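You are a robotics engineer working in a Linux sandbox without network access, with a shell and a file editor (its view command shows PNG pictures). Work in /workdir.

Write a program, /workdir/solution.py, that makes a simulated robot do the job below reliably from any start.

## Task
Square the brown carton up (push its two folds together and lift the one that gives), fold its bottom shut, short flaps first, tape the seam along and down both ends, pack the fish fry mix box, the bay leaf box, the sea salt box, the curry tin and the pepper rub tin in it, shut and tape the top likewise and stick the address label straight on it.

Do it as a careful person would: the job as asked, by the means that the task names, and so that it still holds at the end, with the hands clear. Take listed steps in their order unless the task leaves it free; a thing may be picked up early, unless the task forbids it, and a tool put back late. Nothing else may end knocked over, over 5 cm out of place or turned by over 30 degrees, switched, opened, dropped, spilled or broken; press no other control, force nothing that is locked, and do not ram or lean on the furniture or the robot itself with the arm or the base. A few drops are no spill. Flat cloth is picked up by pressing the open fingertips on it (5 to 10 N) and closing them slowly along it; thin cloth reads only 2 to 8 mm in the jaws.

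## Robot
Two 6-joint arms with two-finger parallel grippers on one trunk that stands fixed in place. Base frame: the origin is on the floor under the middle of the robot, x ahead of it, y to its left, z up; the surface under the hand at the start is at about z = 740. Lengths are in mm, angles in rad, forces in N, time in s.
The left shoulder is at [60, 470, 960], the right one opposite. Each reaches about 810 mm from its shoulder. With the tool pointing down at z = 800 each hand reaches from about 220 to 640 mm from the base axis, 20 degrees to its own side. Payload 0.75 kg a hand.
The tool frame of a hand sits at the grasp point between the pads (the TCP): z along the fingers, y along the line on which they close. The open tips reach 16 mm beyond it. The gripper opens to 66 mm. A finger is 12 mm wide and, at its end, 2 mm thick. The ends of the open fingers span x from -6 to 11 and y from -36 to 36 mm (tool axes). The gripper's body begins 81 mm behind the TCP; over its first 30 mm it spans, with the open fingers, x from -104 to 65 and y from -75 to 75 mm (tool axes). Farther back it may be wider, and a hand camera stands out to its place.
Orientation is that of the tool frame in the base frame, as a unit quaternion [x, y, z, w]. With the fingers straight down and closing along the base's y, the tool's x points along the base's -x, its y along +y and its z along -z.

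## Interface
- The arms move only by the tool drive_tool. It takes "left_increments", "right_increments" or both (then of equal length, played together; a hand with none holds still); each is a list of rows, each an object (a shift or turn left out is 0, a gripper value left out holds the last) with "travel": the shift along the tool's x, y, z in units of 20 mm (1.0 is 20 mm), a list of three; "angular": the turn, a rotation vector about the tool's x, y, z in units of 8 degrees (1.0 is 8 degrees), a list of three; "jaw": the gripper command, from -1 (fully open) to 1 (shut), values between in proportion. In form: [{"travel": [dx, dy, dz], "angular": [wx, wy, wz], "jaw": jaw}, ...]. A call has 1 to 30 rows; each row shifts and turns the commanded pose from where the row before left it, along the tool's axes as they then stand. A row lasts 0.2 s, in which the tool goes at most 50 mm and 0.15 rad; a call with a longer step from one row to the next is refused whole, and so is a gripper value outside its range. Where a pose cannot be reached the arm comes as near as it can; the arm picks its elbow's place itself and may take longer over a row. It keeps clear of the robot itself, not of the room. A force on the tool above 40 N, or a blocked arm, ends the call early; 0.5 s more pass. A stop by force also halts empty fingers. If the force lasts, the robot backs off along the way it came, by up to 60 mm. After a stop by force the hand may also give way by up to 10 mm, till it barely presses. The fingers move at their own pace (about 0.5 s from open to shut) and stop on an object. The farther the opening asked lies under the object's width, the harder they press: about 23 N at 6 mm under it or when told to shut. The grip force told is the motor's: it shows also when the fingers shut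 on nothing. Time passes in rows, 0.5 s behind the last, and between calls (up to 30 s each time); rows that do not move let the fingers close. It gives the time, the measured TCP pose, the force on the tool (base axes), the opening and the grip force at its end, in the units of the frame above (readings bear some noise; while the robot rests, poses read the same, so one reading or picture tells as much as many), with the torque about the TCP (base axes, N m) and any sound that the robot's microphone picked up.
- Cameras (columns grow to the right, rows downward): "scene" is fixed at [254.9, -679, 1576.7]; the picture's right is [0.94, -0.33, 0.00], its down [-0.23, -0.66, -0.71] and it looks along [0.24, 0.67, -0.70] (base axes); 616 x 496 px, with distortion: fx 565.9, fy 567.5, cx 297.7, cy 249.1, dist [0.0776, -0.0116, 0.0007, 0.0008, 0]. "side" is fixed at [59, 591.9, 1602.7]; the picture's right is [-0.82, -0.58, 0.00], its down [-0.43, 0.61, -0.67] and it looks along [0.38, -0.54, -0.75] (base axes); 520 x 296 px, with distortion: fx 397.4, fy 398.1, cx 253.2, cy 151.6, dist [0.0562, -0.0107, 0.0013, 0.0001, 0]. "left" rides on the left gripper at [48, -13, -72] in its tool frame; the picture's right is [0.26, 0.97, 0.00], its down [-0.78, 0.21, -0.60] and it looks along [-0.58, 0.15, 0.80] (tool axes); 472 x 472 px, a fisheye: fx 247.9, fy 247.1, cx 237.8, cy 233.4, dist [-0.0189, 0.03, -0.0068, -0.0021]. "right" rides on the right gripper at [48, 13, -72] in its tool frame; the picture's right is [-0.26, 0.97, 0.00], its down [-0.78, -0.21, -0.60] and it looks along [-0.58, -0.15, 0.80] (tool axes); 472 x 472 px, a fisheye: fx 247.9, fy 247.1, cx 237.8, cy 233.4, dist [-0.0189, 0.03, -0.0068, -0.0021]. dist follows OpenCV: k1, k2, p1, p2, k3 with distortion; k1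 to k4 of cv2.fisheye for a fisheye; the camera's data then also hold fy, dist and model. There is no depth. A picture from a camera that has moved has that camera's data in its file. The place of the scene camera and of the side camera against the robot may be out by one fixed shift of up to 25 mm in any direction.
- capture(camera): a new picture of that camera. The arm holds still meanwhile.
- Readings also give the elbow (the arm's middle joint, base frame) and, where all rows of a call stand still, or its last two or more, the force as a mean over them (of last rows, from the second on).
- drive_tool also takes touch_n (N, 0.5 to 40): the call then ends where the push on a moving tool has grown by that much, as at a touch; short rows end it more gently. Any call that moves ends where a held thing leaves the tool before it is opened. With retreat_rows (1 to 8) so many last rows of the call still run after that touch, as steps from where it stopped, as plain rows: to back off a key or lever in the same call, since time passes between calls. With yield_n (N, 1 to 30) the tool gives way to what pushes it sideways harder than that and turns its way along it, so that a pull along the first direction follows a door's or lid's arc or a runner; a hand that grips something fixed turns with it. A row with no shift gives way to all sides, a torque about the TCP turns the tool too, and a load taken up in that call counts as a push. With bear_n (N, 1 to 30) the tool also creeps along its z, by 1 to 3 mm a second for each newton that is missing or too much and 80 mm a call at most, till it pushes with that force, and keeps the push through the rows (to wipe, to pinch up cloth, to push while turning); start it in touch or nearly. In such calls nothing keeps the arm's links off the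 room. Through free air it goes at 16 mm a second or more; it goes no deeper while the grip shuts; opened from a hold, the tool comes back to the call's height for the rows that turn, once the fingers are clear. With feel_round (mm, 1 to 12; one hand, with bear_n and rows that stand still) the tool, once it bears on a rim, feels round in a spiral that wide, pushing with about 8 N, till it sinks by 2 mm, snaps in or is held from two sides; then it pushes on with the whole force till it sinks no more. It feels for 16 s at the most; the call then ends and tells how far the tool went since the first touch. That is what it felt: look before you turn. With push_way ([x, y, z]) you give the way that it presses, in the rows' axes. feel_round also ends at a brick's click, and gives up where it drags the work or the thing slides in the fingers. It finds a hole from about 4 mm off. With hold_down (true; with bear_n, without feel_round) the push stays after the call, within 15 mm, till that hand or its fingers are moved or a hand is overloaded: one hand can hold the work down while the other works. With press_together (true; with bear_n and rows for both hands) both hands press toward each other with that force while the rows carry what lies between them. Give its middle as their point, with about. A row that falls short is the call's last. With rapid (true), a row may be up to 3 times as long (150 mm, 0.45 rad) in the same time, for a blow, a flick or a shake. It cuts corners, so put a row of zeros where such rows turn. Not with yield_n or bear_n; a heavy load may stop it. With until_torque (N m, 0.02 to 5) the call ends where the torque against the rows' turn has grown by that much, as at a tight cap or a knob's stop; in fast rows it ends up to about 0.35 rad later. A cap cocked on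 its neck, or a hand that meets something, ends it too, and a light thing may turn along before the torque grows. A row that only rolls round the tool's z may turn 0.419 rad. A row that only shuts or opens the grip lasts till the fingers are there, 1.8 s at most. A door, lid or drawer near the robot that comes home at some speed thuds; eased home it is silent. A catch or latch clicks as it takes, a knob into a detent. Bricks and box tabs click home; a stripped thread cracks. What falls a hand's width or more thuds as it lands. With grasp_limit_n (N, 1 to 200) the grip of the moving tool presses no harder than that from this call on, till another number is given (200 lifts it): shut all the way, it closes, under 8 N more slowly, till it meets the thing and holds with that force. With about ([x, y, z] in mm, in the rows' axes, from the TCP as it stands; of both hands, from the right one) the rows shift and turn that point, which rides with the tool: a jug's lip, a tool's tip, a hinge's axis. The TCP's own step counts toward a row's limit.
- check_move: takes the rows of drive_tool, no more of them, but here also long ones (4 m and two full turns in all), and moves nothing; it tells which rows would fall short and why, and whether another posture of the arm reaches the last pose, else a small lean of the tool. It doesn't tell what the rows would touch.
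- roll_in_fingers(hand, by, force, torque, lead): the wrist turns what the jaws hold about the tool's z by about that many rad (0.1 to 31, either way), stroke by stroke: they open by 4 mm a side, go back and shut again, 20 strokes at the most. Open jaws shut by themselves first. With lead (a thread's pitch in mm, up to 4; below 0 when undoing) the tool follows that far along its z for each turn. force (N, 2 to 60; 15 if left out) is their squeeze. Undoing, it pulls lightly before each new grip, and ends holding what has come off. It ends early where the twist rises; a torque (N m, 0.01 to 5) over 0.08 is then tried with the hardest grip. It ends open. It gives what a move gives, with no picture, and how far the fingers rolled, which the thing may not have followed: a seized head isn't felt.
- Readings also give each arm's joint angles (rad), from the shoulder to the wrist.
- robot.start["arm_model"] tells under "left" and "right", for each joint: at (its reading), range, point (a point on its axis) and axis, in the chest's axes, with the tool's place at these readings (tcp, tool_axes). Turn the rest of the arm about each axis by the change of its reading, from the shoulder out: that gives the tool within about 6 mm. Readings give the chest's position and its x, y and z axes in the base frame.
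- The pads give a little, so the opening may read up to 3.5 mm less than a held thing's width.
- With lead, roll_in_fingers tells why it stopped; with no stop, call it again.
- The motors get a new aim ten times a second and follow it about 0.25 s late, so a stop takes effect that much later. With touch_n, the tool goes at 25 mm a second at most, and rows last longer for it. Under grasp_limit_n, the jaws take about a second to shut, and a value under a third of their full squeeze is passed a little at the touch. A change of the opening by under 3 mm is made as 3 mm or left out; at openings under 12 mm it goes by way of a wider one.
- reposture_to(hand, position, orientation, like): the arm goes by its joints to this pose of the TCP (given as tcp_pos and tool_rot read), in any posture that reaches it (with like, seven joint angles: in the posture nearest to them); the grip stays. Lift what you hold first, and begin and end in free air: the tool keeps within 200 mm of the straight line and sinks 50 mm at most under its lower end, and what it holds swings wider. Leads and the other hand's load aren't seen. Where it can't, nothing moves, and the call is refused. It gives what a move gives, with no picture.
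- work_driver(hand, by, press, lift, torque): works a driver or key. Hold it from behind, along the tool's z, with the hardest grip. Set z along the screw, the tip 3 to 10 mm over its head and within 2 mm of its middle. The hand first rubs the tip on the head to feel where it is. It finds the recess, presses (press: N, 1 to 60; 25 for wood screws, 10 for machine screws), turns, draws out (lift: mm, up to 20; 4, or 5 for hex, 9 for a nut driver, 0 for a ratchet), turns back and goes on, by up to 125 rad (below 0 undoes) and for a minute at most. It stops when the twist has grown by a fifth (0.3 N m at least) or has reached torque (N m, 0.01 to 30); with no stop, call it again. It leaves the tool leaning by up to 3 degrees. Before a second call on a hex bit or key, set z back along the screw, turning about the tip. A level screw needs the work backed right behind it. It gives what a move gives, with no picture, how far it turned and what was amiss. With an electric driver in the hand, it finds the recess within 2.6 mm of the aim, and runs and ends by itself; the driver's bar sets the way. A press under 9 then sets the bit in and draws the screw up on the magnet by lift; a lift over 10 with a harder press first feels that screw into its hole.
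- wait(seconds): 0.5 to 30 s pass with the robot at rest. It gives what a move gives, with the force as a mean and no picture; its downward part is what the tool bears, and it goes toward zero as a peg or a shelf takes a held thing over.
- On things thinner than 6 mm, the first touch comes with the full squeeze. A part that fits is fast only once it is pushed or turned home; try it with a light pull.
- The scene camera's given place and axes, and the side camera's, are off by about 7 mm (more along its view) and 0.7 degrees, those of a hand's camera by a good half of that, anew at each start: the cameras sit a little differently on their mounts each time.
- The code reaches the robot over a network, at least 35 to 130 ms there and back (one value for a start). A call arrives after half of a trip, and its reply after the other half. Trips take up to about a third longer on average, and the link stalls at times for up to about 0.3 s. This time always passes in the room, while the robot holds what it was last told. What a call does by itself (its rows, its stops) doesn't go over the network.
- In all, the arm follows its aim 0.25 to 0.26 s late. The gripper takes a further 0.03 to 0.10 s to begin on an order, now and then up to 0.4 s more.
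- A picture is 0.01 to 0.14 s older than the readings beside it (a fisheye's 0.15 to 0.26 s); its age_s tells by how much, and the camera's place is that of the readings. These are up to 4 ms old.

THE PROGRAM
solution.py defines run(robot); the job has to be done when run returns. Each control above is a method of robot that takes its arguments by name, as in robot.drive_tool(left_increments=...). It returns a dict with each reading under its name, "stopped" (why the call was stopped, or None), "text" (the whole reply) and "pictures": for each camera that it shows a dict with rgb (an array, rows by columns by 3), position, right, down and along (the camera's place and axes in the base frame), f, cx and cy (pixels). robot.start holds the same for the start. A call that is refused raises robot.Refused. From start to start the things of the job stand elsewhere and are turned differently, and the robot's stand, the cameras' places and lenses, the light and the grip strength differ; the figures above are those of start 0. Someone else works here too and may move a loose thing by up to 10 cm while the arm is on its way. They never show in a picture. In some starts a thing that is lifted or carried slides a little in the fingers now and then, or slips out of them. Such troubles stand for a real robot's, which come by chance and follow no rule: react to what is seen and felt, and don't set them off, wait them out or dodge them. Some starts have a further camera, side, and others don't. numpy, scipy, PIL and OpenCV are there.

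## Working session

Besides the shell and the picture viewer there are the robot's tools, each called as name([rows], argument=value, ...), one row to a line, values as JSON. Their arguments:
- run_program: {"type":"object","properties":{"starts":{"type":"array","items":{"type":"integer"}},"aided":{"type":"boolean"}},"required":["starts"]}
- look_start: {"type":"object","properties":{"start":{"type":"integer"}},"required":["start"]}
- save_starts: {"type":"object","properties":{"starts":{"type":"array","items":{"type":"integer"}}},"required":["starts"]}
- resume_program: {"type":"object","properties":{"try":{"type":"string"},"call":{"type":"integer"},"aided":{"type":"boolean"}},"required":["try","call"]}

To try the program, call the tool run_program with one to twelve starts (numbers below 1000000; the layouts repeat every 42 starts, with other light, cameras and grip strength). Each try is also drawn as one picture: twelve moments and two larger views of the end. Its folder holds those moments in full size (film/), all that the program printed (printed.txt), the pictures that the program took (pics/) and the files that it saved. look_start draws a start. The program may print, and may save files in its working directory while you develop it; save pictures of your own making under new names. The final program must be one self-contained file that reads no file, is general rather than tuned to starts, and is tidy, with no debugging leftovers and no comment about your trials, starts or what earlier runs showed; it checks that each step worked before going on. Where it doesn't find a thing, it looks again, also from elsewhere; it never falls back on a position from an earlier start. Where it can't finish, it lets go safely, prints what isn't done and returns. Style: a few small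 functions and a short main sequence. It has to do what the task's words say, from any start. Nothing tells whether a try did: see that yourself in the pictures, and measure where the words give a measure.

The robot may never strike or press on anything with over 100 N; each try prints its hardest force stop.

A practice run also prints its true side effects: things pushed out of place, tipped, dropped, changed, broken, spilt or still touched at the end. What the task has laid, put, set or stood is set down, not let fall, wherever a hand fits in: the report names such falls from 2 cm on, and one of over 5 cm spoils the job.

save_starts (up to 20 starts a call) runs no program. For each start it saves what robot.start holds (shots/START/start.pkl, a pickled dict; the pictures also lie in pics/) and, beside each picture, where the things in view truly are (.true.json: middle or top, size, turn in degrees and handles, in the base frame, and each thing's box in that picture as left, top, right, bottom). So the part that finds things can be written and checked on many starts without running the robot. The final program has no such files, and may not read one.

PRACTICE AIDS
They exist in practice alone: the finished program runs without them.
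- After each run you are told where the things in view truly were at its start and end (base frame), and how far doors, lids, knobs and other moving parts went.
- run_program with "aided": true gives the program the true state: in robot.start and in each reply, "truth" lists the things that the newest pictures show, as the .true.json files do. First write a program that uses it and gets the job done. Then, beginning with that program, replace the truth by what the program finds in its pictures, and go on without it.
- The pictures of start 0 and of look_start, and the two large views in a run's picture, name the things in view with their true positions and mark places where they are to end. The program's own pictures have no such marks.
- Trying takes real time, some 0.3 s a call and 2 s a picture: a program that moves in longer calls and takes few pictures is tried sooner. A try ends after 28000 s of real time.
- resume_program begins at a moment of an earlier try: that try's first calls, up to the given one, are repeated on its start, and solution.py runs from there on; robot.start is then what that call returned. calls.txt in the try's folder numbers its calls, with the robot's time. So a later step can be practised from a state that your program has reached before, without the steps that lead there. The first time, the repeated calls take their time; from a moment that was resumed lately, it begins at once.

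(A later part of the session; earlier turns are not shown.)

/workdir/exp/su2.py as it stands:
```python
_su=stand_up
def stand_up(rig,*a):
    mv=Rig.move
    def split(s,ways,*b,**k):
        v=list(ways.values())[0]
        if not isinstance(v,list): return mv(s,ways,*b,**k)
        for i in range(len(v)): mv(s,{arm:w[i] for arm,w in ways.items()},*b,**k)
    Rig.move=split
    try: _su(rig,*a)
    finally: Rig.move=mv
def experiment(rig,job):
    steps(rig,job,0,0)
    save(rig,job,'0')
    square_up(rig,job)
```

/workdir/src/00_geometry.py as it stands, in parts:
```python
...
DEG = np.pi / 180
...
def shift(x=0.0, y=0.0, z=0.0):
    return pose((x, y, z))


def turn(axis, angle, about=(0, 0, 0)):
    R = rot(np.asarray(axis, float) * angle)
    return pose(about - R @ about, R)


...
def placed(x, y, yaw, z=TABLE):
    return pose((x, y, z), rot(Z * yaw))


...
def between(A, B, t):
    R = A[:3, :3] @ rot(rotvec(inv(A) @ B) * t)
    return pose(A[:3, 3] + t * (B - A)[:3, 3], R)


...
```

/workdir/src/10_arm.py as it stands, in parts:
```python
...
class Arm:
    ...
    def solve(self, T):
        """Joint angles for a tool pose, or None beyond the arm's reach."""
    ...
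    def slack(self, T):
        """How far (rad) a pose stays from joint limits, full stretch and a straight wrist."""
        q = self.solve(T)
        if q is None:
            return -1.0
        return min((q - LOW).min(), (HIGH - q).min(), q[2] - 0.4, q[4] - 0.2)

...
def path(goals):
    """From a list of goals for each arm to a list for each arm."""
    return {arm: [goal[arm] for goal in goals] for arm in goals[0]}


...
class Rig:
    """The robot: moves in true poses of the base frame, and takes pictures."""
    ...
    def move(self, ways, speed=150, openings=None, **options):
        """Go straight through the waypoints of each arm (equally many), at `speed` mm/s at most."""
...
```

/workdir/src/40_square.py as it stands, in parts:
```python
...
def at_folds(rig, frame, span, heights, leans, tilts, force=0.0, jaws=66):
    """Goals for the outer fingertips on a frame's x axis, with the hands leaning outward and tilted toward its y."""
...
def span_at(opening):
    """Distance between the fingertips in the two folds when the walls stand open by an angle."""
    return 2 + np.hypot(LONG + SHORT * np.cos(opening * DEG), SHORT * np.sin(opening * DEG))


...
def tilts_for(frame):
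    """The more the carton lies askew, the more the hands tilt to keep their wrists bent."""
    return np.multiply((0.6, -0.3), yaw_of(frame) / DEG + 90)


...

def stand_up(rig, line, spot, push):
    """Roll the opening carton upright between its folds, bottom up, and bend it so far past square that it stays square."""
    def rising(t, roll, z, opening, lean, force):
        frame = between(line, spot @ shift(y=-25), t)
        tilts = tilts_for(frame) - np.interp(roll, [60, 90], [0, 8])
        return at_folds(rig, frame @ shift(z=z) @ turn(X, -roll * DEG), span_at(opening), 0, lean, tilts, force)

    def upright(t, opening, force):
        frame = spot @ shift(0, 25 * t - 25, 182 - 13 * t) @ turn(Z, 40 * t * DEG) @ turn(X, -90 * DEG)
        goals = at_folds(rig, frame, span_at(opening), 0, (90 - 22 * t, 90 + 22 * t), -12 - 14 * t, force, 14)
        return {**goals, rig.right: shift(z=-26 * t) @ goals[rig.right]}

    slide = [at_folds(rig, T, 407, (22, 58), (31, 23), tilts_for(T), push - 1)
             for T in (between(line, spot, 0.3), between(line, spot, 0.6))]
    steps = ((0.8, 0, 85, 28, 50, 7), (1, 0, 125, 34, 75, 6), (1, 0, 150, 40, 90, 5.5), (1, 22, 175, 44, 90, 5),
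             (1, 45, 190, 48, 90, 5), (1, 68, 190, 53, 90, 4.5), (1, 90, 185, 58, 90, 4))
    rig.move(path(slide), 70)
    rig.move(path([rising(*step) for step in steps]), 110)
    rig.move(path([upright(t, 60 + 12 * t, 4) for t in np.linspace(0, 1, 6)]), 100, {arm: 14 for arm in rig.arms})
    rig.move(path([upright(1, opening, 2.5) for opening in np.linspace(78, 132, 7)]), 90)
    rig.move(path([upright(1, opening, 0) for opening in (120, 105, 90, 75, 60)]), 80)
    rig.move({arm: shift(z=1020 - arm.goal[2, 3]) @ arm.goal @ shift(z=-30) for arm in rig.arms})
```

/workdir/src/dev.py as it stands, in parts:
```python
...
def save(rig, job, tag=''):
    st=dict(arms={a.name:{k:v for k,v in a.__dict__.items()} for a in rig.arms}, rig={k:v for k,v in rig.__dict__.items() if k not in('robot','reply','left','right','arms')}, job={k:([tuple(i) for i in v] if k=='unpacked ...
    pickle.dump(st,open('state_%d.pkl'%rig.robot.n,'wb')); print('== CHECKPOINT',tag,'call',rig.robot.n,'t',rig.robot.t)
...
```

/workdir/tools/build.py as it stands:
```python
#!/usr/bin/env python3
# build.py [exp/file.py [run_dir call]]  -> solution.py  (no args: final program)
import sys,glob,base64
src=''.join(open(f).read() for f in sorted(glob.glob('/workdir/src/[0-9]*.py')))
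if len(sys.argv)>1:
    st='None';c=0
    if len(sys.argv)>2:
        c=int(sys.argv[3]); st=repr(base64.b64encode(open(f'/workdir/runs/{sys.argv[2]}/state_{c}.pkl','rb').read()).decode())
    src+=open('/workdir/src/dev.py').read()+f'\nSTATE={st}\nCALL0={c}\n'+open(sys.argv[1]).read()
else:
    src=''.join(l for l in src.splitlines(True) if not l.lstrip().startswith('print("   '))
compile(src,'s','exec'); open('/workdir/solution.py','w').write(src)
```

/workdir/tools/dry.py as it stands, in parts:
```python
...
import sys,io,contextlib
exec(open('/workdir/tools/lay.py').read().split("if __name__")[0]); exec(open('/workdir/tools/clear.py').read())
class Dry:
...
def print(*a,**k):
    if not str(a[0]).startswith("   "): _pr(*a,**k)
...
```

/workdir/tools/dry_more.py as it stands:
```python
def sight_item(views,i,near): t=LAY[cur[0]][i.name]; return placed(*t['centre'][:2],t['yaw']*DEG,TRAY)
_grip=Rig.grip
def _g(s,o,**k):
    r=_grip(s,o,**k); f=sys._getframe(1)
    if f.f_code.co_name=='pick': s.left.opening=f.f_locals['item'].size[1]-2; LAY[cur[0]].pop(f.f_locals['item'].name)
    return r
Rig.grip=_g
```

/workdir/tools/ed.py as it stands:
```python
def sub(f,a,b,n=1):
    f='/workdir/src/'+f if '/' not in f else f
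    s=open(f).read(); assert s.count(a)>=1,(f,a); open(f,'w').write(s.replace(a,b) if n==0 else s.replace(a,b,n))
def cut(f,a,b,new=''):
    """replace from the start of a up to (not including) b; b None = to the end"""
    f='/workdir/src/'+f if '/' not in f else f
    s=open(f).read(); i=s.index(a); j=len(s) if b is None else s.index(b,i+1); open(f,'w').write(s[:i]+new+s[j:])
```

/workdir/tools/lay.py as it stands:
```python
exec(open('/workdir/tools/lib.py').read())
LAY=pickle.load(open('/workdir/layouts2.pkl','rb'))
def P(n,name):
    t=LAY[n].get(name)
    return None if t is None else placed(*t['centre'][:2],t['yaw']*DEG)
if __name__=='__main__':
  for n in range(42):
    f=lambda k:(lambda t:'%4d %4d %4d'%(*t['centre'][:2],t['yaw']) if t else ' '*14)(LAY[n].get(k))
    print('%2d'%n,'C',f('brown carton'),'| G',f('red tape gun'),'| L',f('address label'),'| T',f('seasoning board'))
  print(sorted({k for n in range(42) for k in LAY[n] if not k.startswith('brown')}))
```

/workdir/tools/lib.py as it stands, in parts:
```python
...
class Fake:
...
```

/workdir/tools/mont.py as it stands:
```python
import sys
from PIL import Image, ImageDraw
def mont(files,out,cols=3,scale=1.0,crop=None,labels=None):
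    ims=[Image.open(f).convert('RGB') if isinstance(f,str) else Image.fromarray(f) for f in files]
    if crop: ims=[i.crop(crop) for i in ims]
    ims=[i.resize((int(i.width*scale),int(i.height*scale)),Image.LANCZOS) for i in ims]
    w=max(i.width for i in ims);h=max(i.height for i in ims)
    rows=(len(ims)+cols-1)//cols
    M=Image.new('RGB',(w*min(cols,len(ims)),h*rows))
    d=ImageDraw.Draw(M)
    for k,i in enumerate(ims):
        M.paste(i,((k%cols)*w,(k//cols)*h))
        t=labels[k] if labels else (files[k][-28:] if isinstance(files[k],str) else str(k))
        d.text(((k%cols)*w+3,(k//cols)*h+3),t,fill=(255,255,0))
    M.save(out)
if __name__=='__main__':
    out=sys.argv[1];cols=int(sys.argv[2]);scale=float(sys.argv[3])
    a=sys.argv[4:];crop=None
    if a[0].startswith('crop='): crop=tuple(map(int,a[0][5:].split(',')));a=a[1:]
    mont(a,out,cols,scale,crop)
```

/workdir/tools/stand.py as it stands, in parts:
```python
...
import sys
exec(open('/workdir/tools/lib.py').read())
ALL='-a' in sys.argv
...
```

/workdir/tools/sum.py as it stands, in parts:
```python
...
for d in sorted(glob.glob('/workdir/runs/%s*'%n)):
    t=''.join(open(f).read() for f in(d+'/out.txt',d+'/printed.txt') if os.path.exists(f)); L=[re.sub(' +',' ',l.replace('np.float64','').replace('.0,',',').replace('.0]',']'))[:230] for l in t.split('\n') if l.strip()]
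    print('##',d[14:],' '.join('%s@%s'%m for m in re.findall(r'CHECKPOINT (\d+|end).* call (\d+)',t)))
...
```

```bash
cd /workdir && cp src/40_square.py src_40_square_106.bak && python3 - <<'E'
import sys; sys.path.insert(0,'/workdir/tools')
from ed import *
cut('40_square.py','def stand_up(','    slide = [','''def stand_up(rig, line, spot, push):
    """Roll the opening carton between its folds and on over its lowest corner till it stands bottom up on the table.
    Then bend it so far past square that it stays square."""
    def rising(t, back, roll, z, opening, lean, force):
        frame = between(line, spot, t) @ shift(y=-back)
        tilts = tilts_for(frame) - np.interp(roll, [45, 90], [0, 18])
        return at_folds(rig, frame @ shift(z=z) @ turn(X, -roll * DEG), span_at(opening), 0, lean, tilts, force)

    def upright(t, opening, force):
        frame = spot @ shift(0, 10 - 10 * t, 158 + 11 * t) @ turn(Z, 40 * t * DEG) @ turn(X, -90 * DEG)
        goals = at_folds(rig, frame, span_at(opening), 0, (90 - 22 * t, 90 + 22 * t), -18 - 8 * t, force, 14)
        return {**goals, rig.right: shift(z=-26 * t) @ goals[rig.right]}

''')
cut('40_square.py','    steps = ((0.8, 0, 85','    rig.move(path(slide)','''    steps = ((0.8, 20, 0, 85, 28, 50, 7), (1, 30, 0, 125, 34, 75, 6), (1, 40, 0, 150, 40, 90, 5.5), (1, 55, 22, 172, 44, 90, 5),
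             (1, 55, 45, 182, 48, 90, 5), (1, 25, 68, 176, 53, 90, 4.5), (1, -10, 90, 158, 58, 90, 4))
''')
E
sed -n 1,60p tools/dry.py | cut -c1-200
```

```text
import os; os.environ['OMP_NUM_THREADS']=os.environ['OPENBLAS_NUM_THREADS']='1'
# dry run over all layouts: slack per function
import sys,io,contextlib
exec(open('/workdir/tools/lay.py').read().split("if __name__")[0]); exec(open('/workdir/tools/clear.py').read())
class Dry:
    Refused=RuntimeError
    def __init__(s,n): s.start=Fake(n).start; s.n=0; s.t=0
def Bag(): return SimpleNamespace(gun_places=[], unpacked=list(ITEMS), places={})
SL={}; HIT={}; WHY={}; HP=hand_pts(66)[::5]; cur=[0]; KO={}
def play(s,aims,openings=None,**o):
    f=sys._getframe(1)
    while f.f_code.co_name in('move','swing','settle','grip','lift','go','<lambda>','views_from','looks','find','find_box','close_in','reach_box'): f=f.f_back
    for arm,way in aims.items():
        key=f.f_code.co_name+':%d'%f.f_lineno+arm.name[0].upper(); qs=[arm.solve(T) for T in [arm.aim]+way]
        v=min(arm.slack(T) for T in way)
        if all(q is not None for q in qs) and np.abs(np.diff(qs,axis=0)).max()>.6: v=min(v,-0.5)
        if v<0.15:
            q=arm.solve(min(way,key=arm.slack)); WHY[key,cur[0]]='far' if q is None else ['-1','-2','-3','-4','-5','-6','+1','+2','+3','+4','+5','+6','elb','wr'][np.argmin(np.r_[q-LOW,HIGH-q,q[2]-.4,q
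        SL.setdefault(key,{}); SL[key][cur[0]]=min(v,SL[key].get(cur[0],9))
        c=min(min(np.maximum(p[:,0]-172,p[:,2]-836).min(),p[p.shape[0]//2:,2].min()-740) for p in [apply(T,HP) for T in way[::2]])
        KO.setdefault(key,{}); KO[key][cur[0]]=min(c,KO[key].get(cur[0],999))
        for nm,t in LAY[cur[0]].items():
            if (nm.endswith(('box','tin','board','tray')) and not key.startswith(('pick',)) and not key.startswith('_g:4L')) or nm=='address label' and 'label' not in key:
                h=np.array(t['size'])/2; O=placed(*t['centre'][:2],t['yaw']*DEG,t['centre'][2]); lo,hi=(-h,h) if nm!='address label' else ((-66,-57,-75),(66,105,0))
                for T in way[::2]+way[-1:]:
                    if np.linalg.norm((T-O)[:3,3])<380:
                        c=sd_box(apply(T,HP),O,lo,hi).min()
                        if c<10: HIT.setdefault(key,{}); HIT[key][cur[0],nm[:6]]=min(round(c),HIT[key].get((cur[0],nm[:6]),99))
        if BOX[0] and sys._getframe(1).f_code.co_name=='swing':
            Q=hand_pts(max(arm.opening,22))[::4]
            if key.startswith('set_in') and arm.name=='left': Q=np.vstack([Q,apply(inv(item_grip(f.f_locals['item'],f.f_locals['slot'])),item_shape(f.f_locals['item']).points[::4])])
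            if key.startswith(('tape_seam','lay_gun')) and arm.name=='right': Q=np.vstack([Q,apply(inv(WORK_GRIP),np.vstack([GUN.points[::9],ROLLER+(0,0,29),ROLLER-(0,0,29)]))])
            c=min(sd_box(apply(T,Q),*b).min() for T in way for b in BOX[0].values())
            if c<12: HIT.setdefault(key,{}); HIT[key][cur[0],'BOX']=min(round(c),HIT[key].get((cur[0],'BOX'),99))
        arm.aim=arm.read=way[-1]; arm.q=qs[-1] if qs[-1] is not None else arm.q
        if openings and arm in openings: arm.opening=max(openings[arm],22); arm.shut=openings[arm]==0
    s.robot.t+=0.2*len(way)+0.7
    s.sounds+=['rip']+['snap']*(f.f_code.co_name=='cut')
    if 'touch_n' in o: arm.aim=arm.read=shift(z=15)@arm.aim
    return 'touch_n' in o
Rig.play=play; Rig.note=lambda s,r:None; Rig.rest=lambda s:None; Rig.look=lambda s,c:None; Dry.wait=lambda s,**k:None
BOX=[None]
def lying(views,shape,g,*a):
    n=shape.name[4:]
    if n=='tape gun' and not hasattr(lying,'seen'): lying.seen=1; return g@placed(*np.random.uniform(-40,40,2),np.random.uniform(-25,25)*DEG,0)
    if n=='address label' and abs(g[2,3]-740)<1: return P(cur[0],n)
    if n=='box' and CARRIED: CARRIED.pop(); return placed(g[0,3]+8,g[1,3]+6,yaw_of(g)-4.5*DEG,g[2,3])
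    return g
CARRIED=[]; _carry=carry_box
def carry_box(*a): _carry(*a); CARRIED.append(1)
_find_box=find_box
def find_box(rig,g,fl,arms=None):
    BOX[0]=carton_boxes(g,fl[:2],fl[2:],85*(g[2,3]>830)); return _find_box(rig,g,fl,arms)
def find_flat(rig,g):
    next(looks(rig,g[:3,3],rig.arms)); return P(cur[0],'brown carton')@shift(85)
def calibrate(rig,f): return f
def check_still(*a): pass
def check_flaps(rig,g,fl,r,arms): return find_box(rig,g,fl,arms)
def held(rig,arm,shape,H,spread): return H
SPANS=[410]
```

```bash
cd /workdir && time python3 tools/dry.py 12 3 21 19 35 8 26 29 32 24 38 39 0 2>&1 | cut -c1-220 | head -20
```

```text
time 710
grasp_gun:39R 0 {} keep-out 1 {12: -4}
_g:4R 0 {} keep-out 1 {12: -4}
place_gun:56R 0 {} keep-out 1 {12: -2}
stand_up:107L 13 {12: '-0.00 wr', 3: '0.01 wr', 19: '0.13 wr', 21: '0.13 wr'} keep-out 0 {}
square_up:27L 2 {12: '0.04 wr', 3: '0.05 wr'} keep-out 0 {}
fold_flaps:68R 13 {12: '0.13 +6', 3: '0.13 +6', 19: '0.14 +6', 21: '0.14 +6'} keep-out 0 {}
peel_label:30R 1 {21: '0.14 elb'} keep-out 0 {}
near _g:4R {(3, 'addres'): 1, (8, 'addres'): 1, (29, 'addres'): 1}
near feel_table:49L {(29, 'season'): 1, (3, 'pepper'): 10}
near crack_open:69L {(29, 'season'): 7}
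near carry_box:28R {(38, 'addres'): 3}
real	1m0.915s
user	1m52.972s
sys	0m0.519s
```

```bash
cd /workdir && cat > tools/sutest.py <<'E'
exec(open('/workdir/tools/lib.py').read())
rig=Rig(Fake(0))
def rising(spot,back, roll, z, opening, lean, force,tilt):
    frame = spot @ shift(y=-back)
    return at_folds(rig, frame @ shift(z=z) @ turn(X, -roll * DEG), span_at(opening), 0, lean, tilt, force)
for x in 365,385,415:
    spot=placed(x,-100,-90*DEG); print(x)
    for s in ((30,0,125,34,75,6,0),(40,0,150,40,90,5.5,0),(55,22,172,44,90,5,0),(55,45,182,48,90,5,0),(55,45,182,48,90,5,-8),(55,45,182,48,90,5,8),(25,68,176,53,90,4.5,-9),(25,68,176,53,90,4.5,0),(-10,90,158,58,90,4,-18),(-10,90,158,58,90,4,-8),(25,90,185,58,90,4,-8),(25,45,190,48,90,5,0)):
        g=rising(spot,*s); print('  ',s,[(round(a.slack(T),2),a.solve(T).round(2)[3:].tolist()) for a,T in g.items()])
E
python3 tools/sutest.py | sed 's/np.float64//g' | cut -c1-150
```

```text
365
   (30, 0, 125, 34, 75, 6, 0) [((0.81), [1.93, 1.07, -1.05]), ((0.73), [1.37, 1.38, -1.13])]
   (40, 0, 150, 40, 90, 5.5, 0) [((0.74), [2.07, 1.36, -1.21]), ((0.58), [1.43, 1.62, -1.26])]
   (55, 22, 172, 44, 90, 5, 0) [((0.8), [2.07, 1.33, -0.78]), ((0.58), [1.44, 1.62, -0.82])]
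   (55, 45, 182, 48, 90, 5, 0) [((0.79), [2.06, 1.33, -0.36]), ((0.58), [1.46, 1.62, -0.39])]
   (55, 45, 182, 48, 90, 5, -8) [((0.82), [2.13, 1.17, -0.35]), ((0.64), [1.5, 1.5, -0.36])]
   (55, 45, 182, 48, 90, 5, 8) [((0.69), [1.99, 1.47, -0.36]), ((0.46), [1.41, 1.74, -0.42])]
   (25, 68, 176, 53, 90, 4.5, -9) [((0.79), [1.99, 1.14, 0.14]), ((0.74), [1.47, 1.46, 0.1])]
   (25, 68, 176, 53, 90, 4.5, 0) [((0.68), [2.01, 1.33, 0.08]), ((0.59), [1.48, 1.61, 0.03])]
   (-10, 90, 158, 58, 90, 4, -18) [((0.71), [1.74, 1.03, 0.73]), ((0.8), [1.35, 1.35, 0.62])]
   (-10, 90, 158, 58, 90, 4, -8) [((0.62), [1.89, 1.2, 0.57]), ((0.69), [1.44, 1.49, 0.5])]
   (25, 90, 185, 58, 90, 4, -8) [((0.75), [1.93, 1.18, 0.56]), ((0.71), [1.43, 1.49, 0.5])]
   (25, 45, 190, 48, 90, 5, 0) [((0.77), [2.0, 1.31, -0.27]), ((0.58), [1.47, 1.62, -0.3])]
385
   (30, 0, 125, 34, 75, 6, 0) [((0.78), [1.88, 1.08, -1.01]), ((0.8), [1.37, 1.38, -1.09])]
   (40, 0, 150, 40, 90, 5.5, 0) [((0.71), [2.03, 1.36, -1.17]), ((0.58), [1.44, 1.62, -1.21])]
   (55, 22, 172, 44, 90, 5, 0) [((0.77), [2.03, 1.33, -0.74]), ((0.58), [1.45, 1.62, -0.78])]
   (55, 45, 182, 48, 90, 5, 0) [((0.76), [2.02, 1.32, -0.31]), ((0.58), [1.47, 1.62, -0.35])]
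   (55, 45, 182, 48, 90, 5, -8) [((0.86), [2.09, 1.16, -0.31]), ((0.7), [1.5, 1.5, -0.32])]
   (55, 45, 182, 48, 90, 5, 8) [((0.66), [1.96, 1.47, -0.31]), ((0.46), [1.43, 1.74, -0.37])]
   (25, 68, 176, 53, 90, 4.5, -9) [((0.76), [1.95, 1.14, 0.18]), ((0.73), [1.47, 1.46, 0.14])]
   (25, 68, 176, 53, 90, 4.5, 0) [((0.65), [1.98, 1.33, 0.12]), ((0.59), [1.49, 1.61, 0.08])]
   (-10, 90, 158, 58, 90, 4, -18) [((0.67), [1.69, 1.04, 0.78]), ((0.76), [1.34, 1.36, 0.66])]
   (-10, 90, 158, 58, 90, 4, -8) [((0.58), [1.85, 1.2, 0.62]), ((0.65), [1.44, 1.49, 0.55])]
   (25, 90, 185, 58, 90, 4, -8) [((0.71), [1.89, 1.18, 0.6]), ((0.71), [1.43, 1.49, 0.54])]
   (25, 45, 190, 48, 90, 5, 0) [((0.73), [1.97, 1.31, -0.23]), ((0.58), [1.48, 1.62, -0.26])]
415
   (30, 0, 125, 34, 75, 6, 0) [((0.73), [1.82, 1.08, -0.94]), ((0.81), [1.37, 1.39, -1.02])]
   (40, 0, 150, 40, 90, 5.5, 0) [((0.67), [1.98, 1.35, -1.1]), ((0.58), [1.46, 1.62, -1.14])]
   (55, 22, 172, 44, 90, 5, 0) [((0.72), [1.98, 1.32, -0.68]), ((0.57), [1.47, 1.62, -0.71])]
   (55, 45, 182, 48, 90, 5, 0) [((0.71), [1.97, 1.32, -0.25]), ((0.58), [1.48, 1.62, -0.28])]
   (55, 45, 182, 48, 90, 5, -8) [((0.81), [2.03, 1.16, -0.25]), ((0.71), [1.51, 1.49, -0.26])]
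   (55, 45, 182, 48, 90, 5, 8) [((0.61), [1.92, 1.46, -0.24]), ((0.45), [1.45, 1.75, -0.3])]
   (25, 68, 176, 53, 90, 4.5, -9) [((0.7), [1.89, 1.14, 0.25]), ((0.73), [1.47, 1.47, 0.21])]
   (25, 68, 176, 53, 90, 4.5, 0) [((0.6), [1.93, 1.32, 0.19]), ((0.58), [1.5, 1.61, 0.15])]
   (-10, 90, 158, 58, 90, 4, -18) [((0.61), [1.64, 1.05, 0.85]), ((0.69), [1.33, 1.37, 0.73])]
   (-10, 90, 158, 58, 90, 4, -8) [((0.53), [1.8, 1.2, 0.7]), ((0.6), [1.44, 1.5, 0.62])]
   (25, 90, 185, 58, 90, 4, -8) [((0.66), [1.83, 1.18, 0.67]), ((0.7), [1.43, 1.5, 0.61])]
   (25, 45, 190, 48, 90, 5, 0) [((0.68), [1.92, 1.31, -0.16]), ((0.57), [1.49, 1.62, -0.2])]
```

```bash
cd /workdir && python3 tools/build.py exp/su2.py
```

```text
(no output)
```

run_program(starts=[249,15,77,0], aided=true)

```text
start 249: the program ran to its end; ended at 171 s after 123 calls; force stops 0; side effects: parcel gun was pushed out of place; picture: runs/110_start249/film.png
truly, at the start (base frame, mm): brown carton middle [481.0, 64.0, 742.0], turned -99.0 degrees; fish fry mix box middle [354.0, 320.0, 772.0], turned 101.0 degrees; brown carton inside top [437.0, 71.0, 828.0], turned -99.0 degrees; bay leaf box middle [460.0, 284.0, 767.0], turned 101.0 degrees; sea salt box middle [540.0, 398.0, 769.0], turned 101.0 degrees; curry tin middle [446.0, 388.0, 772.0], turned 98.0 degrees; pepper rub tin middle [554.0, 294.0, 772.0], turned 98.0 degrees; address label middle [702.0, -354.0, 815.0], turned -115.0 degrees; brown carton back bottom flap middle [363.0, -90.0, 752.0], turned to 0.0 degrees (shut 90.0, open 0.0); brown carton right bottom flap middle [361.0, -125.0, 745.0], turned to -0.0 degrees (shut 90.0, open 0.0); seasoning board middle [448.0, 332.0, 746.0], turned 98.0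 degrees; brown carton back wall middle [455.0, -104.0, 752.0], turned to 178.0 degrees (shut 90.0, open 0.0); brown carton right wall middle [450.0, -139.0, 745.0], turned to 2.0 degrees (shut 90.0, open 0.0); brown carton front bottom flap middle [389.0, 78.0, 742.0], turned to 0.0 degrees (shut 90.0, open 0.0); brown carton left bottom flap middle [398.0, 112.0, 749.0], turned to 0.0 degrees (shut 90.0, open 0.0); brown carton back top flap middle [548.0, -118.0, 752.0], turned to 0.0 degrees (shut 90.0, open 0.0)
truly, at the end (base frame, mm): brown carton middle [326.0, -109.0, 876.0], turned -85.0 degrees; fish fry mix box middle [354.0, 320.0, 772.0], turned 101.0 degrees; brown carton inside top [412.0, -102.0, 921.0], turned -85.0 degrees; bay leaf box middle [460.0, 284.0, 767.0], turned 101.0 degrees; sea salt box middle [540.0, 398.0, 769.0], turned 101.0 degrees; curry tin middle [446.0, 388.0, 772.0], turned 98.0 degrees; pepper rub tin middle [554.0, 294.0, 772.0], turned 98.0 degrees; address label middle [702.0, -354.0, 815.0], turned -115.0 degrees; brown carton left bottom flap middle [402.0, 22.0, 966.0], turned to 0.0 degrees (shut 90.0, open 0.0); brown carton right bottom flap middle [422.0, -221.0, 966.0], turned to 0.0 degrees (shut 90.0, open 0.0); brown carton front bottom flap middle [326.0, -109.0, 970.0], turned to 0.0 degrees (shut 90.0, open 0.0); brown carton left wall middle [402.0, 22.0, 876.0], turned to 91.5 degrees (shut 90.0, open 0.0); brown carton right wall middle [423.0, -221.0, 876.0], turned to 91.5 degrees (shut 90.0, open 0.0); brown carton back bottom flap middle [499.0, -90.0, 970.0], turned to 0.0 degrees (shut 90.0, open 0.0); brown carton back wall middle [499.0, -90.0, 876.0], turned to 88.5 degrees (shut 90.0, open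 0.0); brown carton left top flap middle [402.0, 22.0, 787.0], turned to -0.6 degrees (shut 90.0, open 0.0)
truly, parts that move: brown carton back bottom flap turns from 90 (shut) to 0 (open) degrees: 0 at the start, 0 to 0 on the way, 0 at the end; brown carton right bottom flap turns from 90 (shut) to 0 (open) degrees: -0 at the start, -0 to -0 on the way, 0 at the end; brown carton back wall turns from 90 (shut) to 0 (open) degrees: 178 at the start, 45 to 178 on the way, 88.5 at the end; brown carton right wall turns from 90 (shut) to 0 (open) degrees: 2 at the start, 2 to 135 on the way, 91.5 at the end; brown carton front bottom flap turns from 90 (shut) to 0 (open) degrees: 0 at the start, 0 to 0 on the way, 0 at the end; brown carton left bottom flap turns from 90 (shut) to 0 (open) degrees: 0 at the start, 0 to 0 on the way, 0 at the end; brown carton back top flap turns from 90 (shut) to 0 (open) degrees: 0 at the start, 0 to 0 on the way, 0 at the end; brown carton left wall turns from 90 (shut) to 0 (open) degrees: 2 at the start, 2 to 135 on the way, 91.5 at the end

start 15: the program ran to its end; ended at 182 s after 126 calls; force stops 0; side effects: parcel gun was pushed out of place; picture: runs/110_start15/film.png
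truly, at the start (base frame, mm): brown carton middle [341.0, -77.0, 742.0], turned -90.0 degrees; fish fry mix box middle [461.0, 379.0, 772.0], turned -32.0 degrees; brown carton inside top [297.0, -77.0, 828.0], turned -90.0 degrees; bay leaf box middle [363.0, 326.0, 767.0], turned -32.0 degrees; sea salt box middle [392.0, 189.0, 769.0], turned -32.0 degrees; curry tin middle [449.0, 266.0, 772.0], turned -35.0 degrees; pepper rub tin middle [307.0, 250.0, 772.0], turned -35.0 degrees; address label middle [587.0, -461.0, 815.0], turned -91.0 degrees; brown carton left bottom flap middle [251.0, -42.0, 749.0], turned to 0.0 degrees (shut 90.0, open 0.0); brown carton left wall middle [341.0, -41.0, 749.0], turned to 2.0 degrees (shut 90.0, open 0.0); brown carton front bottom flap middle [247.0, -77.0, 742.0], turned to 0.0 degrees (shut 90.0, open 0.0); seasoning board middle [407.0, 302.0, 746.0], turned -35.0 degrees; brown carton left top flap middle [431.0, -41.0, 749.0], turned to 0.0 degrees (shut 90.0, open 0.0); brown carton front top flap middle [435.0, -76.0, 742.0], turned to 0.0 degrees (shut 90.0, open 0.0); brown carton back bottom flap middle [248.0, -247.0, 752.0], turned to 0.0 degrees (shut 90.0, open 0.0); brown carton back wall middle [342.0, -246.0, 752.0], turned to 178.0 degrees (shut 90.0, open 0.0)
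truly, at the end (base frame, mm): brown carton middle [323.0, -103.0, 876.0], turned -85.0 degrees; fish fry mix box middle [461.0, 379.0, 772.0], turned -32.0 degrees; brown carton inside top [409.0, -96.0, 921.0], turned -85.0 degrees; bay leaf box middle [363.0, 326.0, 767.0], turned -32.0 degrees; sea salt box middle [392.0, 189.0, 769.0], turned -32.0 degrees; curry tin middle [449.0, 266.0, 772.0], turned -35.0 degrees; pepper rub tin middle [307.0, 250.0, 772.0], turned -35.0 degrees; address label middle [587.0, -461.0, 815.0], turned -91.0 degrees; brown carton left bottom flap middle [399.0, 30.0, 966.0], turned to 0.0 degrees (shut 90.0, open 0.0); brown carton right bottom flap middle [419.0, -213.0, 966.0], turned to -0.0 degrees (shut 90.0, open 0.0); brown carton front bottom flap middle [323.0, -103.0, 970.0], turned to 0.0 degrees (shut 90.0, open 0.0); brown carton left wall middle [399.0, 30.0, 876.0], turned to 92.7 degrees (shut 90.0, open 0.0); brown carton right wall middle [419.0, -213.0, 876.0], turned to 92.7 degrees (shut 90.0, open 0.0); brown carton back bottom flap middle [495.0, -81.0, 970.0], turned to 0.0 degrees (shut 90.0, open 0.0); brown carton back wall middle [495.0, -81.0, 876.0], turned to 87.3 degrees (shut 90.0, open 0.0); brown carton left top flap middle [399.0, 30.0, 787.0], turned to -0.8 degrees (shut 90.0, open 0.0)
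truly, parts that move: brown carton left bottom flap turns from 90 (shut) to 0 (open) degrees: 0 at the start, 0 to 0 on the way, 0 at the end; brown carton left wall turns from 90 (shut) to 0 (open) degrees: 2 at the start, 2 to 135 on the way, 92.7 at the end; brown carton front bottom flap turns from 90 (shut) to 0 (open) degrees: 0 at the start, 0 to 0 on the way, 0 at the end; brown carton left top flap turns from 90 (shut) to 0 (open) degrees: 0 at the start, -0.8 to 0 on the way, -0.8 at the end; brown carton front top flap turns from 90 (shut) to 0 (open) degrees: 0 at the start, 0 to 4.8 on the way, 0.9 at the end; brown carton back bottom flap turns from 90 (shut) to 0 (open) degrees: 0 at the start, 0 to 0 on the way, 0 at the end; brown carton back wall turns from 90 (shut) to 0 (open) degrees: 178 at the start, 45 to 178 on the way, 87.3 at the end; brown carton back top flap turns from 90 (shut) to 0 (open) degrees: 0 at the start, -0.4 to 0.7 on the way, -0.2 at the end

start 77: the program ran to its end; ended at 182 s after 130 calls; force stops 0; side effects: parcel gun was pushed out of place; picture: runs/110_start77/film.png
truly, at the start (base frame, mm): brown carton middle [462.0, -91.0, 742.0], turned -98.0 degrees; fish fry mix box middle [448.0, 285.0, 772.0], turned 79.0 degrees; brown carton inside top [418.0, -85.0, 828.0], turned -98.0 degrees; bay leaf box middle [533.0, 212.0, 767.0], turned 79.0 degrees; sea salt box middle [650.0, 290.0, 769.0], turned 79.0 degrees; curry tin middle [558.0, 314.0, 772.0], turned 76.0 degrees; pepper rub tin middle [625.0, 188.0, 772.0], turned 76.0 degrees; address label middle [756.0, -441.0, 815.0], turned -92.0 degrees; brown carton front bottom flap middle [369.0, -78.0, 742.0], turned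 to 0.0 degrees (shut 90.0, open 0.0); brown carton left bottom flap middle [377.0, -44.0, 749.0], turned to 0.0 degrees (shut 90.0, open 0.0); brown carton back bottom flap middle [345.0, -246.0, 752.0], turned to 0.0 degrees (shut 90.0, open 0.0); brown carton right bottom flap middle [344.0, -282.0, 745.0], turned to -0.0 degrees (shut 90.0, open 0.0); brown carton left wall middle [467.0, -56.0, 749.0], turned to 2.0 degrees (shut 90.0, open 0.0); brown carton back wall middle [438.0, -259.0, 752.0], turned to 178.0 degrees (shut 90.0, open 0.0); brown carton right wall middle [433.0, -294.0, 745.0], turned to 2.0 degrees (shut 90.0, open 0.0); brown carton left top flap middle [556.0, -69.0, 749.0], turned to 0.0 degrees (shut 90.0, open 0.0)
truly, at the end (base frame, mm): brown carton middle [329.0, -100.0, 876.0], turned -85.0 degrees; fish fry mix box middle [448.0, 285.0, 772.0], turned 79.0 degrees; brown carton inside top [416.0, -93.0, 921.0], turned -85.0 degrees; bay leaf box middle [533.0, 212.0, 767.0], turned 79.0 degrees; sea salt box middle [650.0, 290.0, 769.0], turned 79.0 degrees; curry tin middle [558.0, 314.0, 772.0], turned 76.0 degrees; pepper rub tin middle [625.0, 188.0, 772.0], turned 76.0 degrees; address label middle [756.0, -441.0, 815.0], turned -92.0 degrees; brown carton left bottom flap middle [405.0, 30.0, 966.0], turned to 0.0 degrees (shut 90.0, open 0.0); brown carton right bottom flap middle [426.0, -212.0, 966.0], turned to -0.0 degrees (shut 90.0, open 0.0); brown carton front bottom flap middle [329.0, -100.0, 970.0], turned to 0.0 degrees (shut 90.0, open 0.0); brown carton left wall middle [405.0, 30.0, 876.0], turned to 91.2 degrees (shut 90.0, open 0.0); brown carton back bottom flap middle [502.0, -82.0, 970.0], turned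 to 0.0 degrees (shut 90.0, open 0.0); brown carton right wall middle [426.0, -212.0, 876.0], turned to 91.2 degrees (shut 90.0, open 0.0); brown carton back wall middle [502.0, -82.0, 876.0], turned to 88.8 degrees (shut 90.0, open 0.0); brown carton left top flap middle [405.0, 31.0, 787.0], turned to -1.1 degrees (shut 90.0, open 0.0)
truly, parts that move: brown carton front bottom flap turns from 90 (shut) to 0 (open) degrees: 0 at the start, 0 to 0 on the way, 0 at the end; brown carton left bottom flap turns from 90 (shut) to 0 (open) degrees: 0 at the start, 0 to 0 on the way, 0 at the end; brown carton back bottom flap turns from 90 (shut) to 0 (open) degrees: 0 at the start, 0 to 0 on the way, 0 at the end; brown carton right bottom flap turns from 90 (shut) to 0 (open) degrees: -0 at the start, -0 to -0 on the way, -0 at the end; brown carton left wall turns from 90 (shut) to 0 (open) degrees: 2 at the start, 2 to 133.9 on the way, 91.2 at the end; brown carton back wall turns from 90 (shut) to 0 (open) degrees: 178 at the start, 46.1 to 178 on the way, 88.8 at the end; brown carton right wall turns from 90 (shut) to 0 (open) degrees: 2 at the start, 2 to 133.9 on the way, 91.2 at the end; brown carton left top flap turns from 90 (shut) to 0 (open) degrees: 0 at the start, -1.2 to 0 on the way, -1.1 at the end

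start 0: the program ran to its end; ended at 172 s after 125 calls; force stops 0; side effects: parcel gun was pushed out of place; picture: runs/110_start0/film.png
truly, at the start (base frame, mm): brown carton middle [369.0, -12.0, 742.0], turned -65.0 degrees; fish fry mix box middle [594.0, 417.0, 772.0], turned -20.0 degrees; brown carton inside top [329.0, -30.0, 828.0], turned -65.0 degrees; bay leaf box middle [510.0, 344.0, 767.0], turned -20.0 degrees; sea salt box middle [568.0, 217.0, 769.0], turned -20.0 degrees; curry tin middle [607.0, 304.0, 772.0], turned -23.0 degrees; pepper rub tin middle [471.0, 258.0, 772.0], turned -23.0 degrees; address label middle [654.0, -401.0, 815.0], turned -87.0 degrees; brown carton front bottom flap middle [284.0, -51.0, 742.0], turned to 0.0 degrees (shut 90.0, open 0.0); brown carton left bottom flap middle [273.0, -17.0, 749.0], turned to 0.0 degrees (shut 90.0, open 0.0); brown carton left wall middle [355.0, 20.0, 749.0], turned to 2.0 degrees (shut 90.0, open 0.0); brown carton back wall middle [440.0, -166.0, 752.0], turned to 178.0 degrees (shut 90.0, open 0.0); brown carton back bottom flap middle [355.0, -205.0, 752.0], turned to 0.0 degrees (shut 90.0, open 0.0); brown carton left top flap middle [437.0, 57.0, 749.0], turned to 0.0 degrees (shut 90.0, open 0.0); brown carton front top flap middle [455.0, 27.0, 742.0], turned to 0.0 degrees (shut 90.0, open 0.0); brown carton right bottom flap middle [373.0, -236.0, 745.0], turned to -0.0 degrees (shut 90.0, open 0.0)
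truly, at the end (base frame, mm): brown carton middle [328.0, -112.0, 876.0], turned -85.0 degrees; fish fry mix box middle [594.0, 417.0, 772.0], turned -20.0 degrees; brown carton inside top [414.0, -105.0, 921.0], turned -85.0 degrees; bay leaf box middle [510.0, 344.0, 767.0], turned -20.0 degrees; sea salt box middle [568.0, 217.0, 769.0], turned -20.0 degrees; curry tin middle [607.0, 304.0, 772.0], turned -23.0 degrees; pepper rub tin middle [471.0, 258.0, 772.0], turned -23.0 degrees; address label middle [654.0, -401.0, 815.0], turned -87.0 degrees; brown carton left bottom flap middle [404.0, 20.0, 966.0], turned to 0.0 degrees (shut 90.0, open 0.0); brown carton right bottom flap middle [424.0, -223.0, 966.0], turned to 0.0 degrees (shut 90.0, open 0.0); brown carton front bottom flap middle [328.0, -112.0, 970.0], turned to 0.0 degrees (shut 90.0, open 0.0); brown carton left wall middle [404.0, 20.0, 876.0], turned to 92.3 degrees (shut 90.0, open 0.0); brown carton right wall middle [424.0, -223.0, 876.0], turned to 92.3 degrees (shut 90.0, open 0.0); brown carton back bottom flap middle [500.0, -91.0, 970.0], turned to 0.0 degrees (shut 90.0, open 0.0); brown carton back wall middle [500.0, -91.0, 876.0], turned to 87.7 degrees (shut 90.0, open 0.0); brown carton left top flap middle [404.0, 20.0, 787.0], turned to -0.8 degrees (shut 90.0, open 0.0)
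truly, parts that move: brown carton front bottom flap turns from 90 (shut) to 0 (open) degrees: 0 at the start, 0 to 0 on the way, 0 at the end; brown carton left bottom flap turns from 90 (shut) to 0 (open) degrees: 0 at the start, 0 to 0 on the way, 0 at the end; brown carton left wall turns from 90 (shut) to 0 (open) degrees: 2 at the start, 2 to 135 on the way, 92.3 at the end; brown carton back wall turns from 90 (shut) to 0 (open) degrees: 178 at the start, 45 to 178 on the way, 87.7 at the end; brown carton back bottom flap turns from 90 (shut) to 0 (open) degrees: 0 at the start, 0 to 0 on the way, 0 at the end; brown carton left top flap turns from 90 (shut) to 0 (open) degrees: 0 at the start, -0.8 to 0 on the way, -0.8 at the end; brown carton front top flap turns from 90 (shut) to 0 (open) degrees: 0 at the start, 0 to 0 on the way, 0 at the end; brown carton right bottom flap turns from 90 (shut) to 0 (open) degrees: -0 at the start, -0 to -0 on the way, 0 at the end
```

```bash
cd /workdir && python3 tools/stand.py -a 110 | awk '/start/{print; n=0; next} {n++; if(n>4 && n<21) print}' | cut -c1-100
```

```text
110_start0
    96 lw 45 roll -90 dz   0 l s  8 o -1 w -3 F -4 r s  9 o -0 w -1 F  2
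    97 lw 48 roll -90 dz   3 l s  8 o -2 w -2 F  2 r s  8 o  1 w  0 F  3
    98 lw 50 roll -88 dz   3 l s  8 o -0 w -2 F  1 r s  8 o  1 w  1 F  3
    99 lw 50 roll -65 dz  -7 l s 25 o -1 w -3 F -1 r s  8 o  1 w  1 F  2
   100 lw 54 roll -37 dz -31 l s 42 o -1 w -3 F  4 r s  9 o  1 w  1 F  2
   101 lw 58 roll -28 dz -20 l s 30 o -1 w -3 F  6 r s  8 o  1 w  1 F  3
   102 lw 63 roll  -4 dz -18 l s 25 o  1 w -4 F  6 r s  8 o  3 w  1 F  2
   103 lw 64 roll  -3 dz -11 l s 15 o -0 w -3 F -2 r s  9 o  2 w  0 F  2
   104 lw 66 roll  -4 dz -12 l s 20 o  1 w -3 F -3 r s  9 o  3 w  1 F  2
   105 lw 68 roll   0 dz   0 l s 22 o  0 w -2 F -3 r s 19 o  3 w  1 F -0
   106 lw 72 roll   1 dz   2 l s 22 o  0 w -2 F -4 r s 18 o  4 w  1 F  0
   107 lw 75 roll   1 dz   6 l s 21 o  1 w -2 F -6 r s 15 o  3 w  1 F -3
   108 lw 77 roll   2 dz   8 l s 22 o  1 w -2 F -6 r s 12 o  3 w  1 F -3
   109 lw 77 roll   3 dz   8 l s 24 o -0 w -1 F  8 r s 10 o  4 w -0 F  6
   110 lw 85 roll   1 dz   2 l s 30 o  0 w -1 F 10 r s  4 o  3 w  0 F  9
   111 lw 94 roll   0 dz   0 l s 32 o  1 w -2 F 10 r s  4 o  3 w -1 F  9
110_start15
    97 lw 46 roll -89 dz  -4 l s  8 o -2 w -3 F -3 r s  9 o  2 w  2 F  2
    98 lw 48 roll -89 dz   7 l s  7 o -3 w -3 F  2 r s 10 o  1 w  2 F  2
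    99 lw 50 roll -90 dz   6 l s  7 o -0 w -1 F  1 r s  9 o  1 w  2 F  1
   100 lw 50 roll -65 dz  -6 l s 23 o -0 w -1 F  0 r s  9 o  1 w  1 F  2
   101 lw 55 roll -39 dz -24 l s 43 o -1 w -2 F  4 r s  9 o  2 w -0 F  3
   102 lw 58 roll -29 dz -17 l s 31 o -1 w -3 F  6 r s 10 o  2 w -0 F  5
   103 lw 63 roll  -3 dz  -8 l s 21 o  0 w -2 F  6 r s 10 o  3 w  0 F  2
   104 lw 65 roll  -2 dz  -6 l s 18 o -1 w -3 F -1 r s 11 o  4 w  0 F  3
   105 lw 68 roll  -3 dz  -8 l s 21 o -0 w -3 F -2 r s 12 o  4 w -1 F  2
   106 lw 70 roll   0 dz   2 l s 23 o  1 w -2 F -3 r s 18 o  3 w -0 F  1
   107 lw 72 roll   1 dz   2 l s 24 o -0 w -2 F -5 r s 16 o  4 w -0 F -1
   108 lw 74 roll   1 dz   4 l s 25 o  1 w -1 F -7 r s 13 o  4 w -0 F -2
   109 lw 77 roll   2 dz   8 l s 25 o -1 w -1 F -6 r s 11 o  3 w -1 F -3
   110 lw 77 roll   2 dz   8 l s 24 o  1 w -1 F  7 r s  8 o  4 w -1 F  7
   111 lw 85 roll   1 dz   3 l s 31 o -1 w -1 F 10 r s  3 o  4 w -1 F 10
   112 lw 95 roll   1 dz   5 l s 30 o  0 w -1 F  9 r s  3 o  4 w -1 F  8
110_start249
    94 lw 47 roll -89 dz  -2 l s  9 o -2 w -3 F -2 r s  7 o  1 w -0 F  1
    95 lw 49 roll -90 dz  -2 l s  9 o -3 w -1 F  1 r s  7 o  1 w -0 F  2
    96 lw 52 roll -89 dz   6 l s  7 o -2 w -3 F  0 r s  7 o  2 w  1 F  2
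    97 lw 52 roll -66 dz  -5 l s 20 o -1 w -3 F  0 r s  6 o  2 w  1 F  2
    98 lw 55 roll -38 dz -32 l s 44 o -3 w -1 F  4 r s  6 o  2 w -0 F  3
    99 lw 57 roll -28 dz -23 l s 32 o -0 w -2 F  6 r s  5 o  2 w -1 F  4
   100 lw 63 roll  -5 dz -19 l s 25 o  1 w -0 F  6 r s  5 o  3 w -1 F  2
   101 lw 63 roll  -3 dz -11 l s 16 o -1 w -1 F -1 r s  6 o  4 w -0 F  3
   102 lw 64 roll  -5 dz -14 l s 20 o  0 w -2 F -3 r s  7 o  4 w -0 F  1
   103 lw 68 roll   0 dz   0 l s 24 o -1 w -2 F -4 r s 19 o  4 w -0 F -0
   104 lw 71 roll   0 dz   0 l s 24 o -2 w -0 F -5 r s 16 o  3 w -1 F -0
   105 lw 73 roll   1 dz   4 l s 23 o -1 w -1 F -6 r s 14 o  4 w -0 F -2
   106 lw 75 roll   1 dz   6 l s 24 o -2 w -2 F -6 r s 11 o  4 w -1 F -4
   107 lw 75 roll   2 dz   6 l s 24 o -2 w -1 F  6 r s  9 o  4 w -1 F  6
   108 lw 84 roll   0 dz   3 l s 29 o -3 w -0 F  9 r s  2 o  4 w -2 F  9
   109 lw 93 roll  -0 dz   2 l s 29 o -2 w  0 F  9 r s  2 o  4 w -1 F  8
110_start77
    97 lw 39 roll -89 dz -11 l s 11 o -2 w -5 F -2 r s 11 o -2 w  1 F  2
    98 lw 42 roll -87 dz -14 l s 11 o -1 w -3 F -0 r s 11 o -2 w -0 F  3
    99 lw 47 roll -87 dz  -6 l s 10 o -1 w -2 F  3 r s 11 o -2 w  1 F  2
   100 lw 47 roll -64 dz -13 l s 16 o -0 w -2 F  2 r s 11 o -2 w  0 F  2
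   101 lw 51 roll -37 dz -34 l s 36 o  1 w -0 F  5 r s 10 o -1 w -1 F  4
   102 lw 53 roll -27 dz -26 l s 25 o  0 w  1 F  5 r s 10 o -2 w -1 F  5
   103 lw 59 roll  -2 dz -16 l s 14 o  0 w  2 F  6 r s  9 o -0 w -1 F  3
   104 lw 60 roll  -3 dz  -8 l s  5 o  1 w  0 F -0 r s 10 o  1 w -2 F  4
   105 lw 62 roll  -4 dz -12 l s  9 o  1 w  1 F -3 r s 10 o  1 w -2 F  2
   106 lw 66 roll   0 dz   0 l s 12 o  0 w  2 F -3 r s 18 o  0 w -1 F  0
   107 lw 69 roll   1 dz   1 l s 14 o -1 w  2 F -4 r s 15 o  1 w -1 F -0
   108 lw 71 roll   1 dz   4 l s 13 o -0 w  4 F -6 r s 13 o  1 w -1 F -1
   109 lw 74 roll   2 dz   8 l s 12 o -1 w  3 F -6 r s 11 o  1 w -1 F -3
   110 lw 74 roll   2 dz   6 l s 13 o -0 w  3 F  7 r s  9 o  1 w  0 F  7
   111 lw 82 roll   1 dz   3 l s 19 o  0 w  2 F  9 r s  3 o  1 w -0 F  9
   112 lw 92 roll   1 dz   2 l s 19 o -2 w  3 F  9 r s  2 o  1 w -0 F  8
```

```bash
cd /workdir; ls runs/106_start237/pics | grep png | tail -4; python3 - <<'E'
import glob
from PIL import Image
ims=[]
for d in sorted(glob.glob('/workdir/runs/106_*')):
    if '249' in d: continue
    fs=sorted(glob.glob(d+'/pics/*.png'))
    L=[f for f in fs if 'left' in f][-1]; R=[f for f in fs if 'right' in f][-1]
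    for f in (L,R): ims.append(Image.open(f).convert('RGB').crop((96,106,376,386)))
M=Image.new('RGB',(6*280,3*280))
for k,i in enumerate(ims): M.paste(i,((k%6)*280,(k//6)*280))
M.save('/workdir/v/ends.png')
E
```

```text
781_left.png
782_right.png
785_left.png
786_right.png
```

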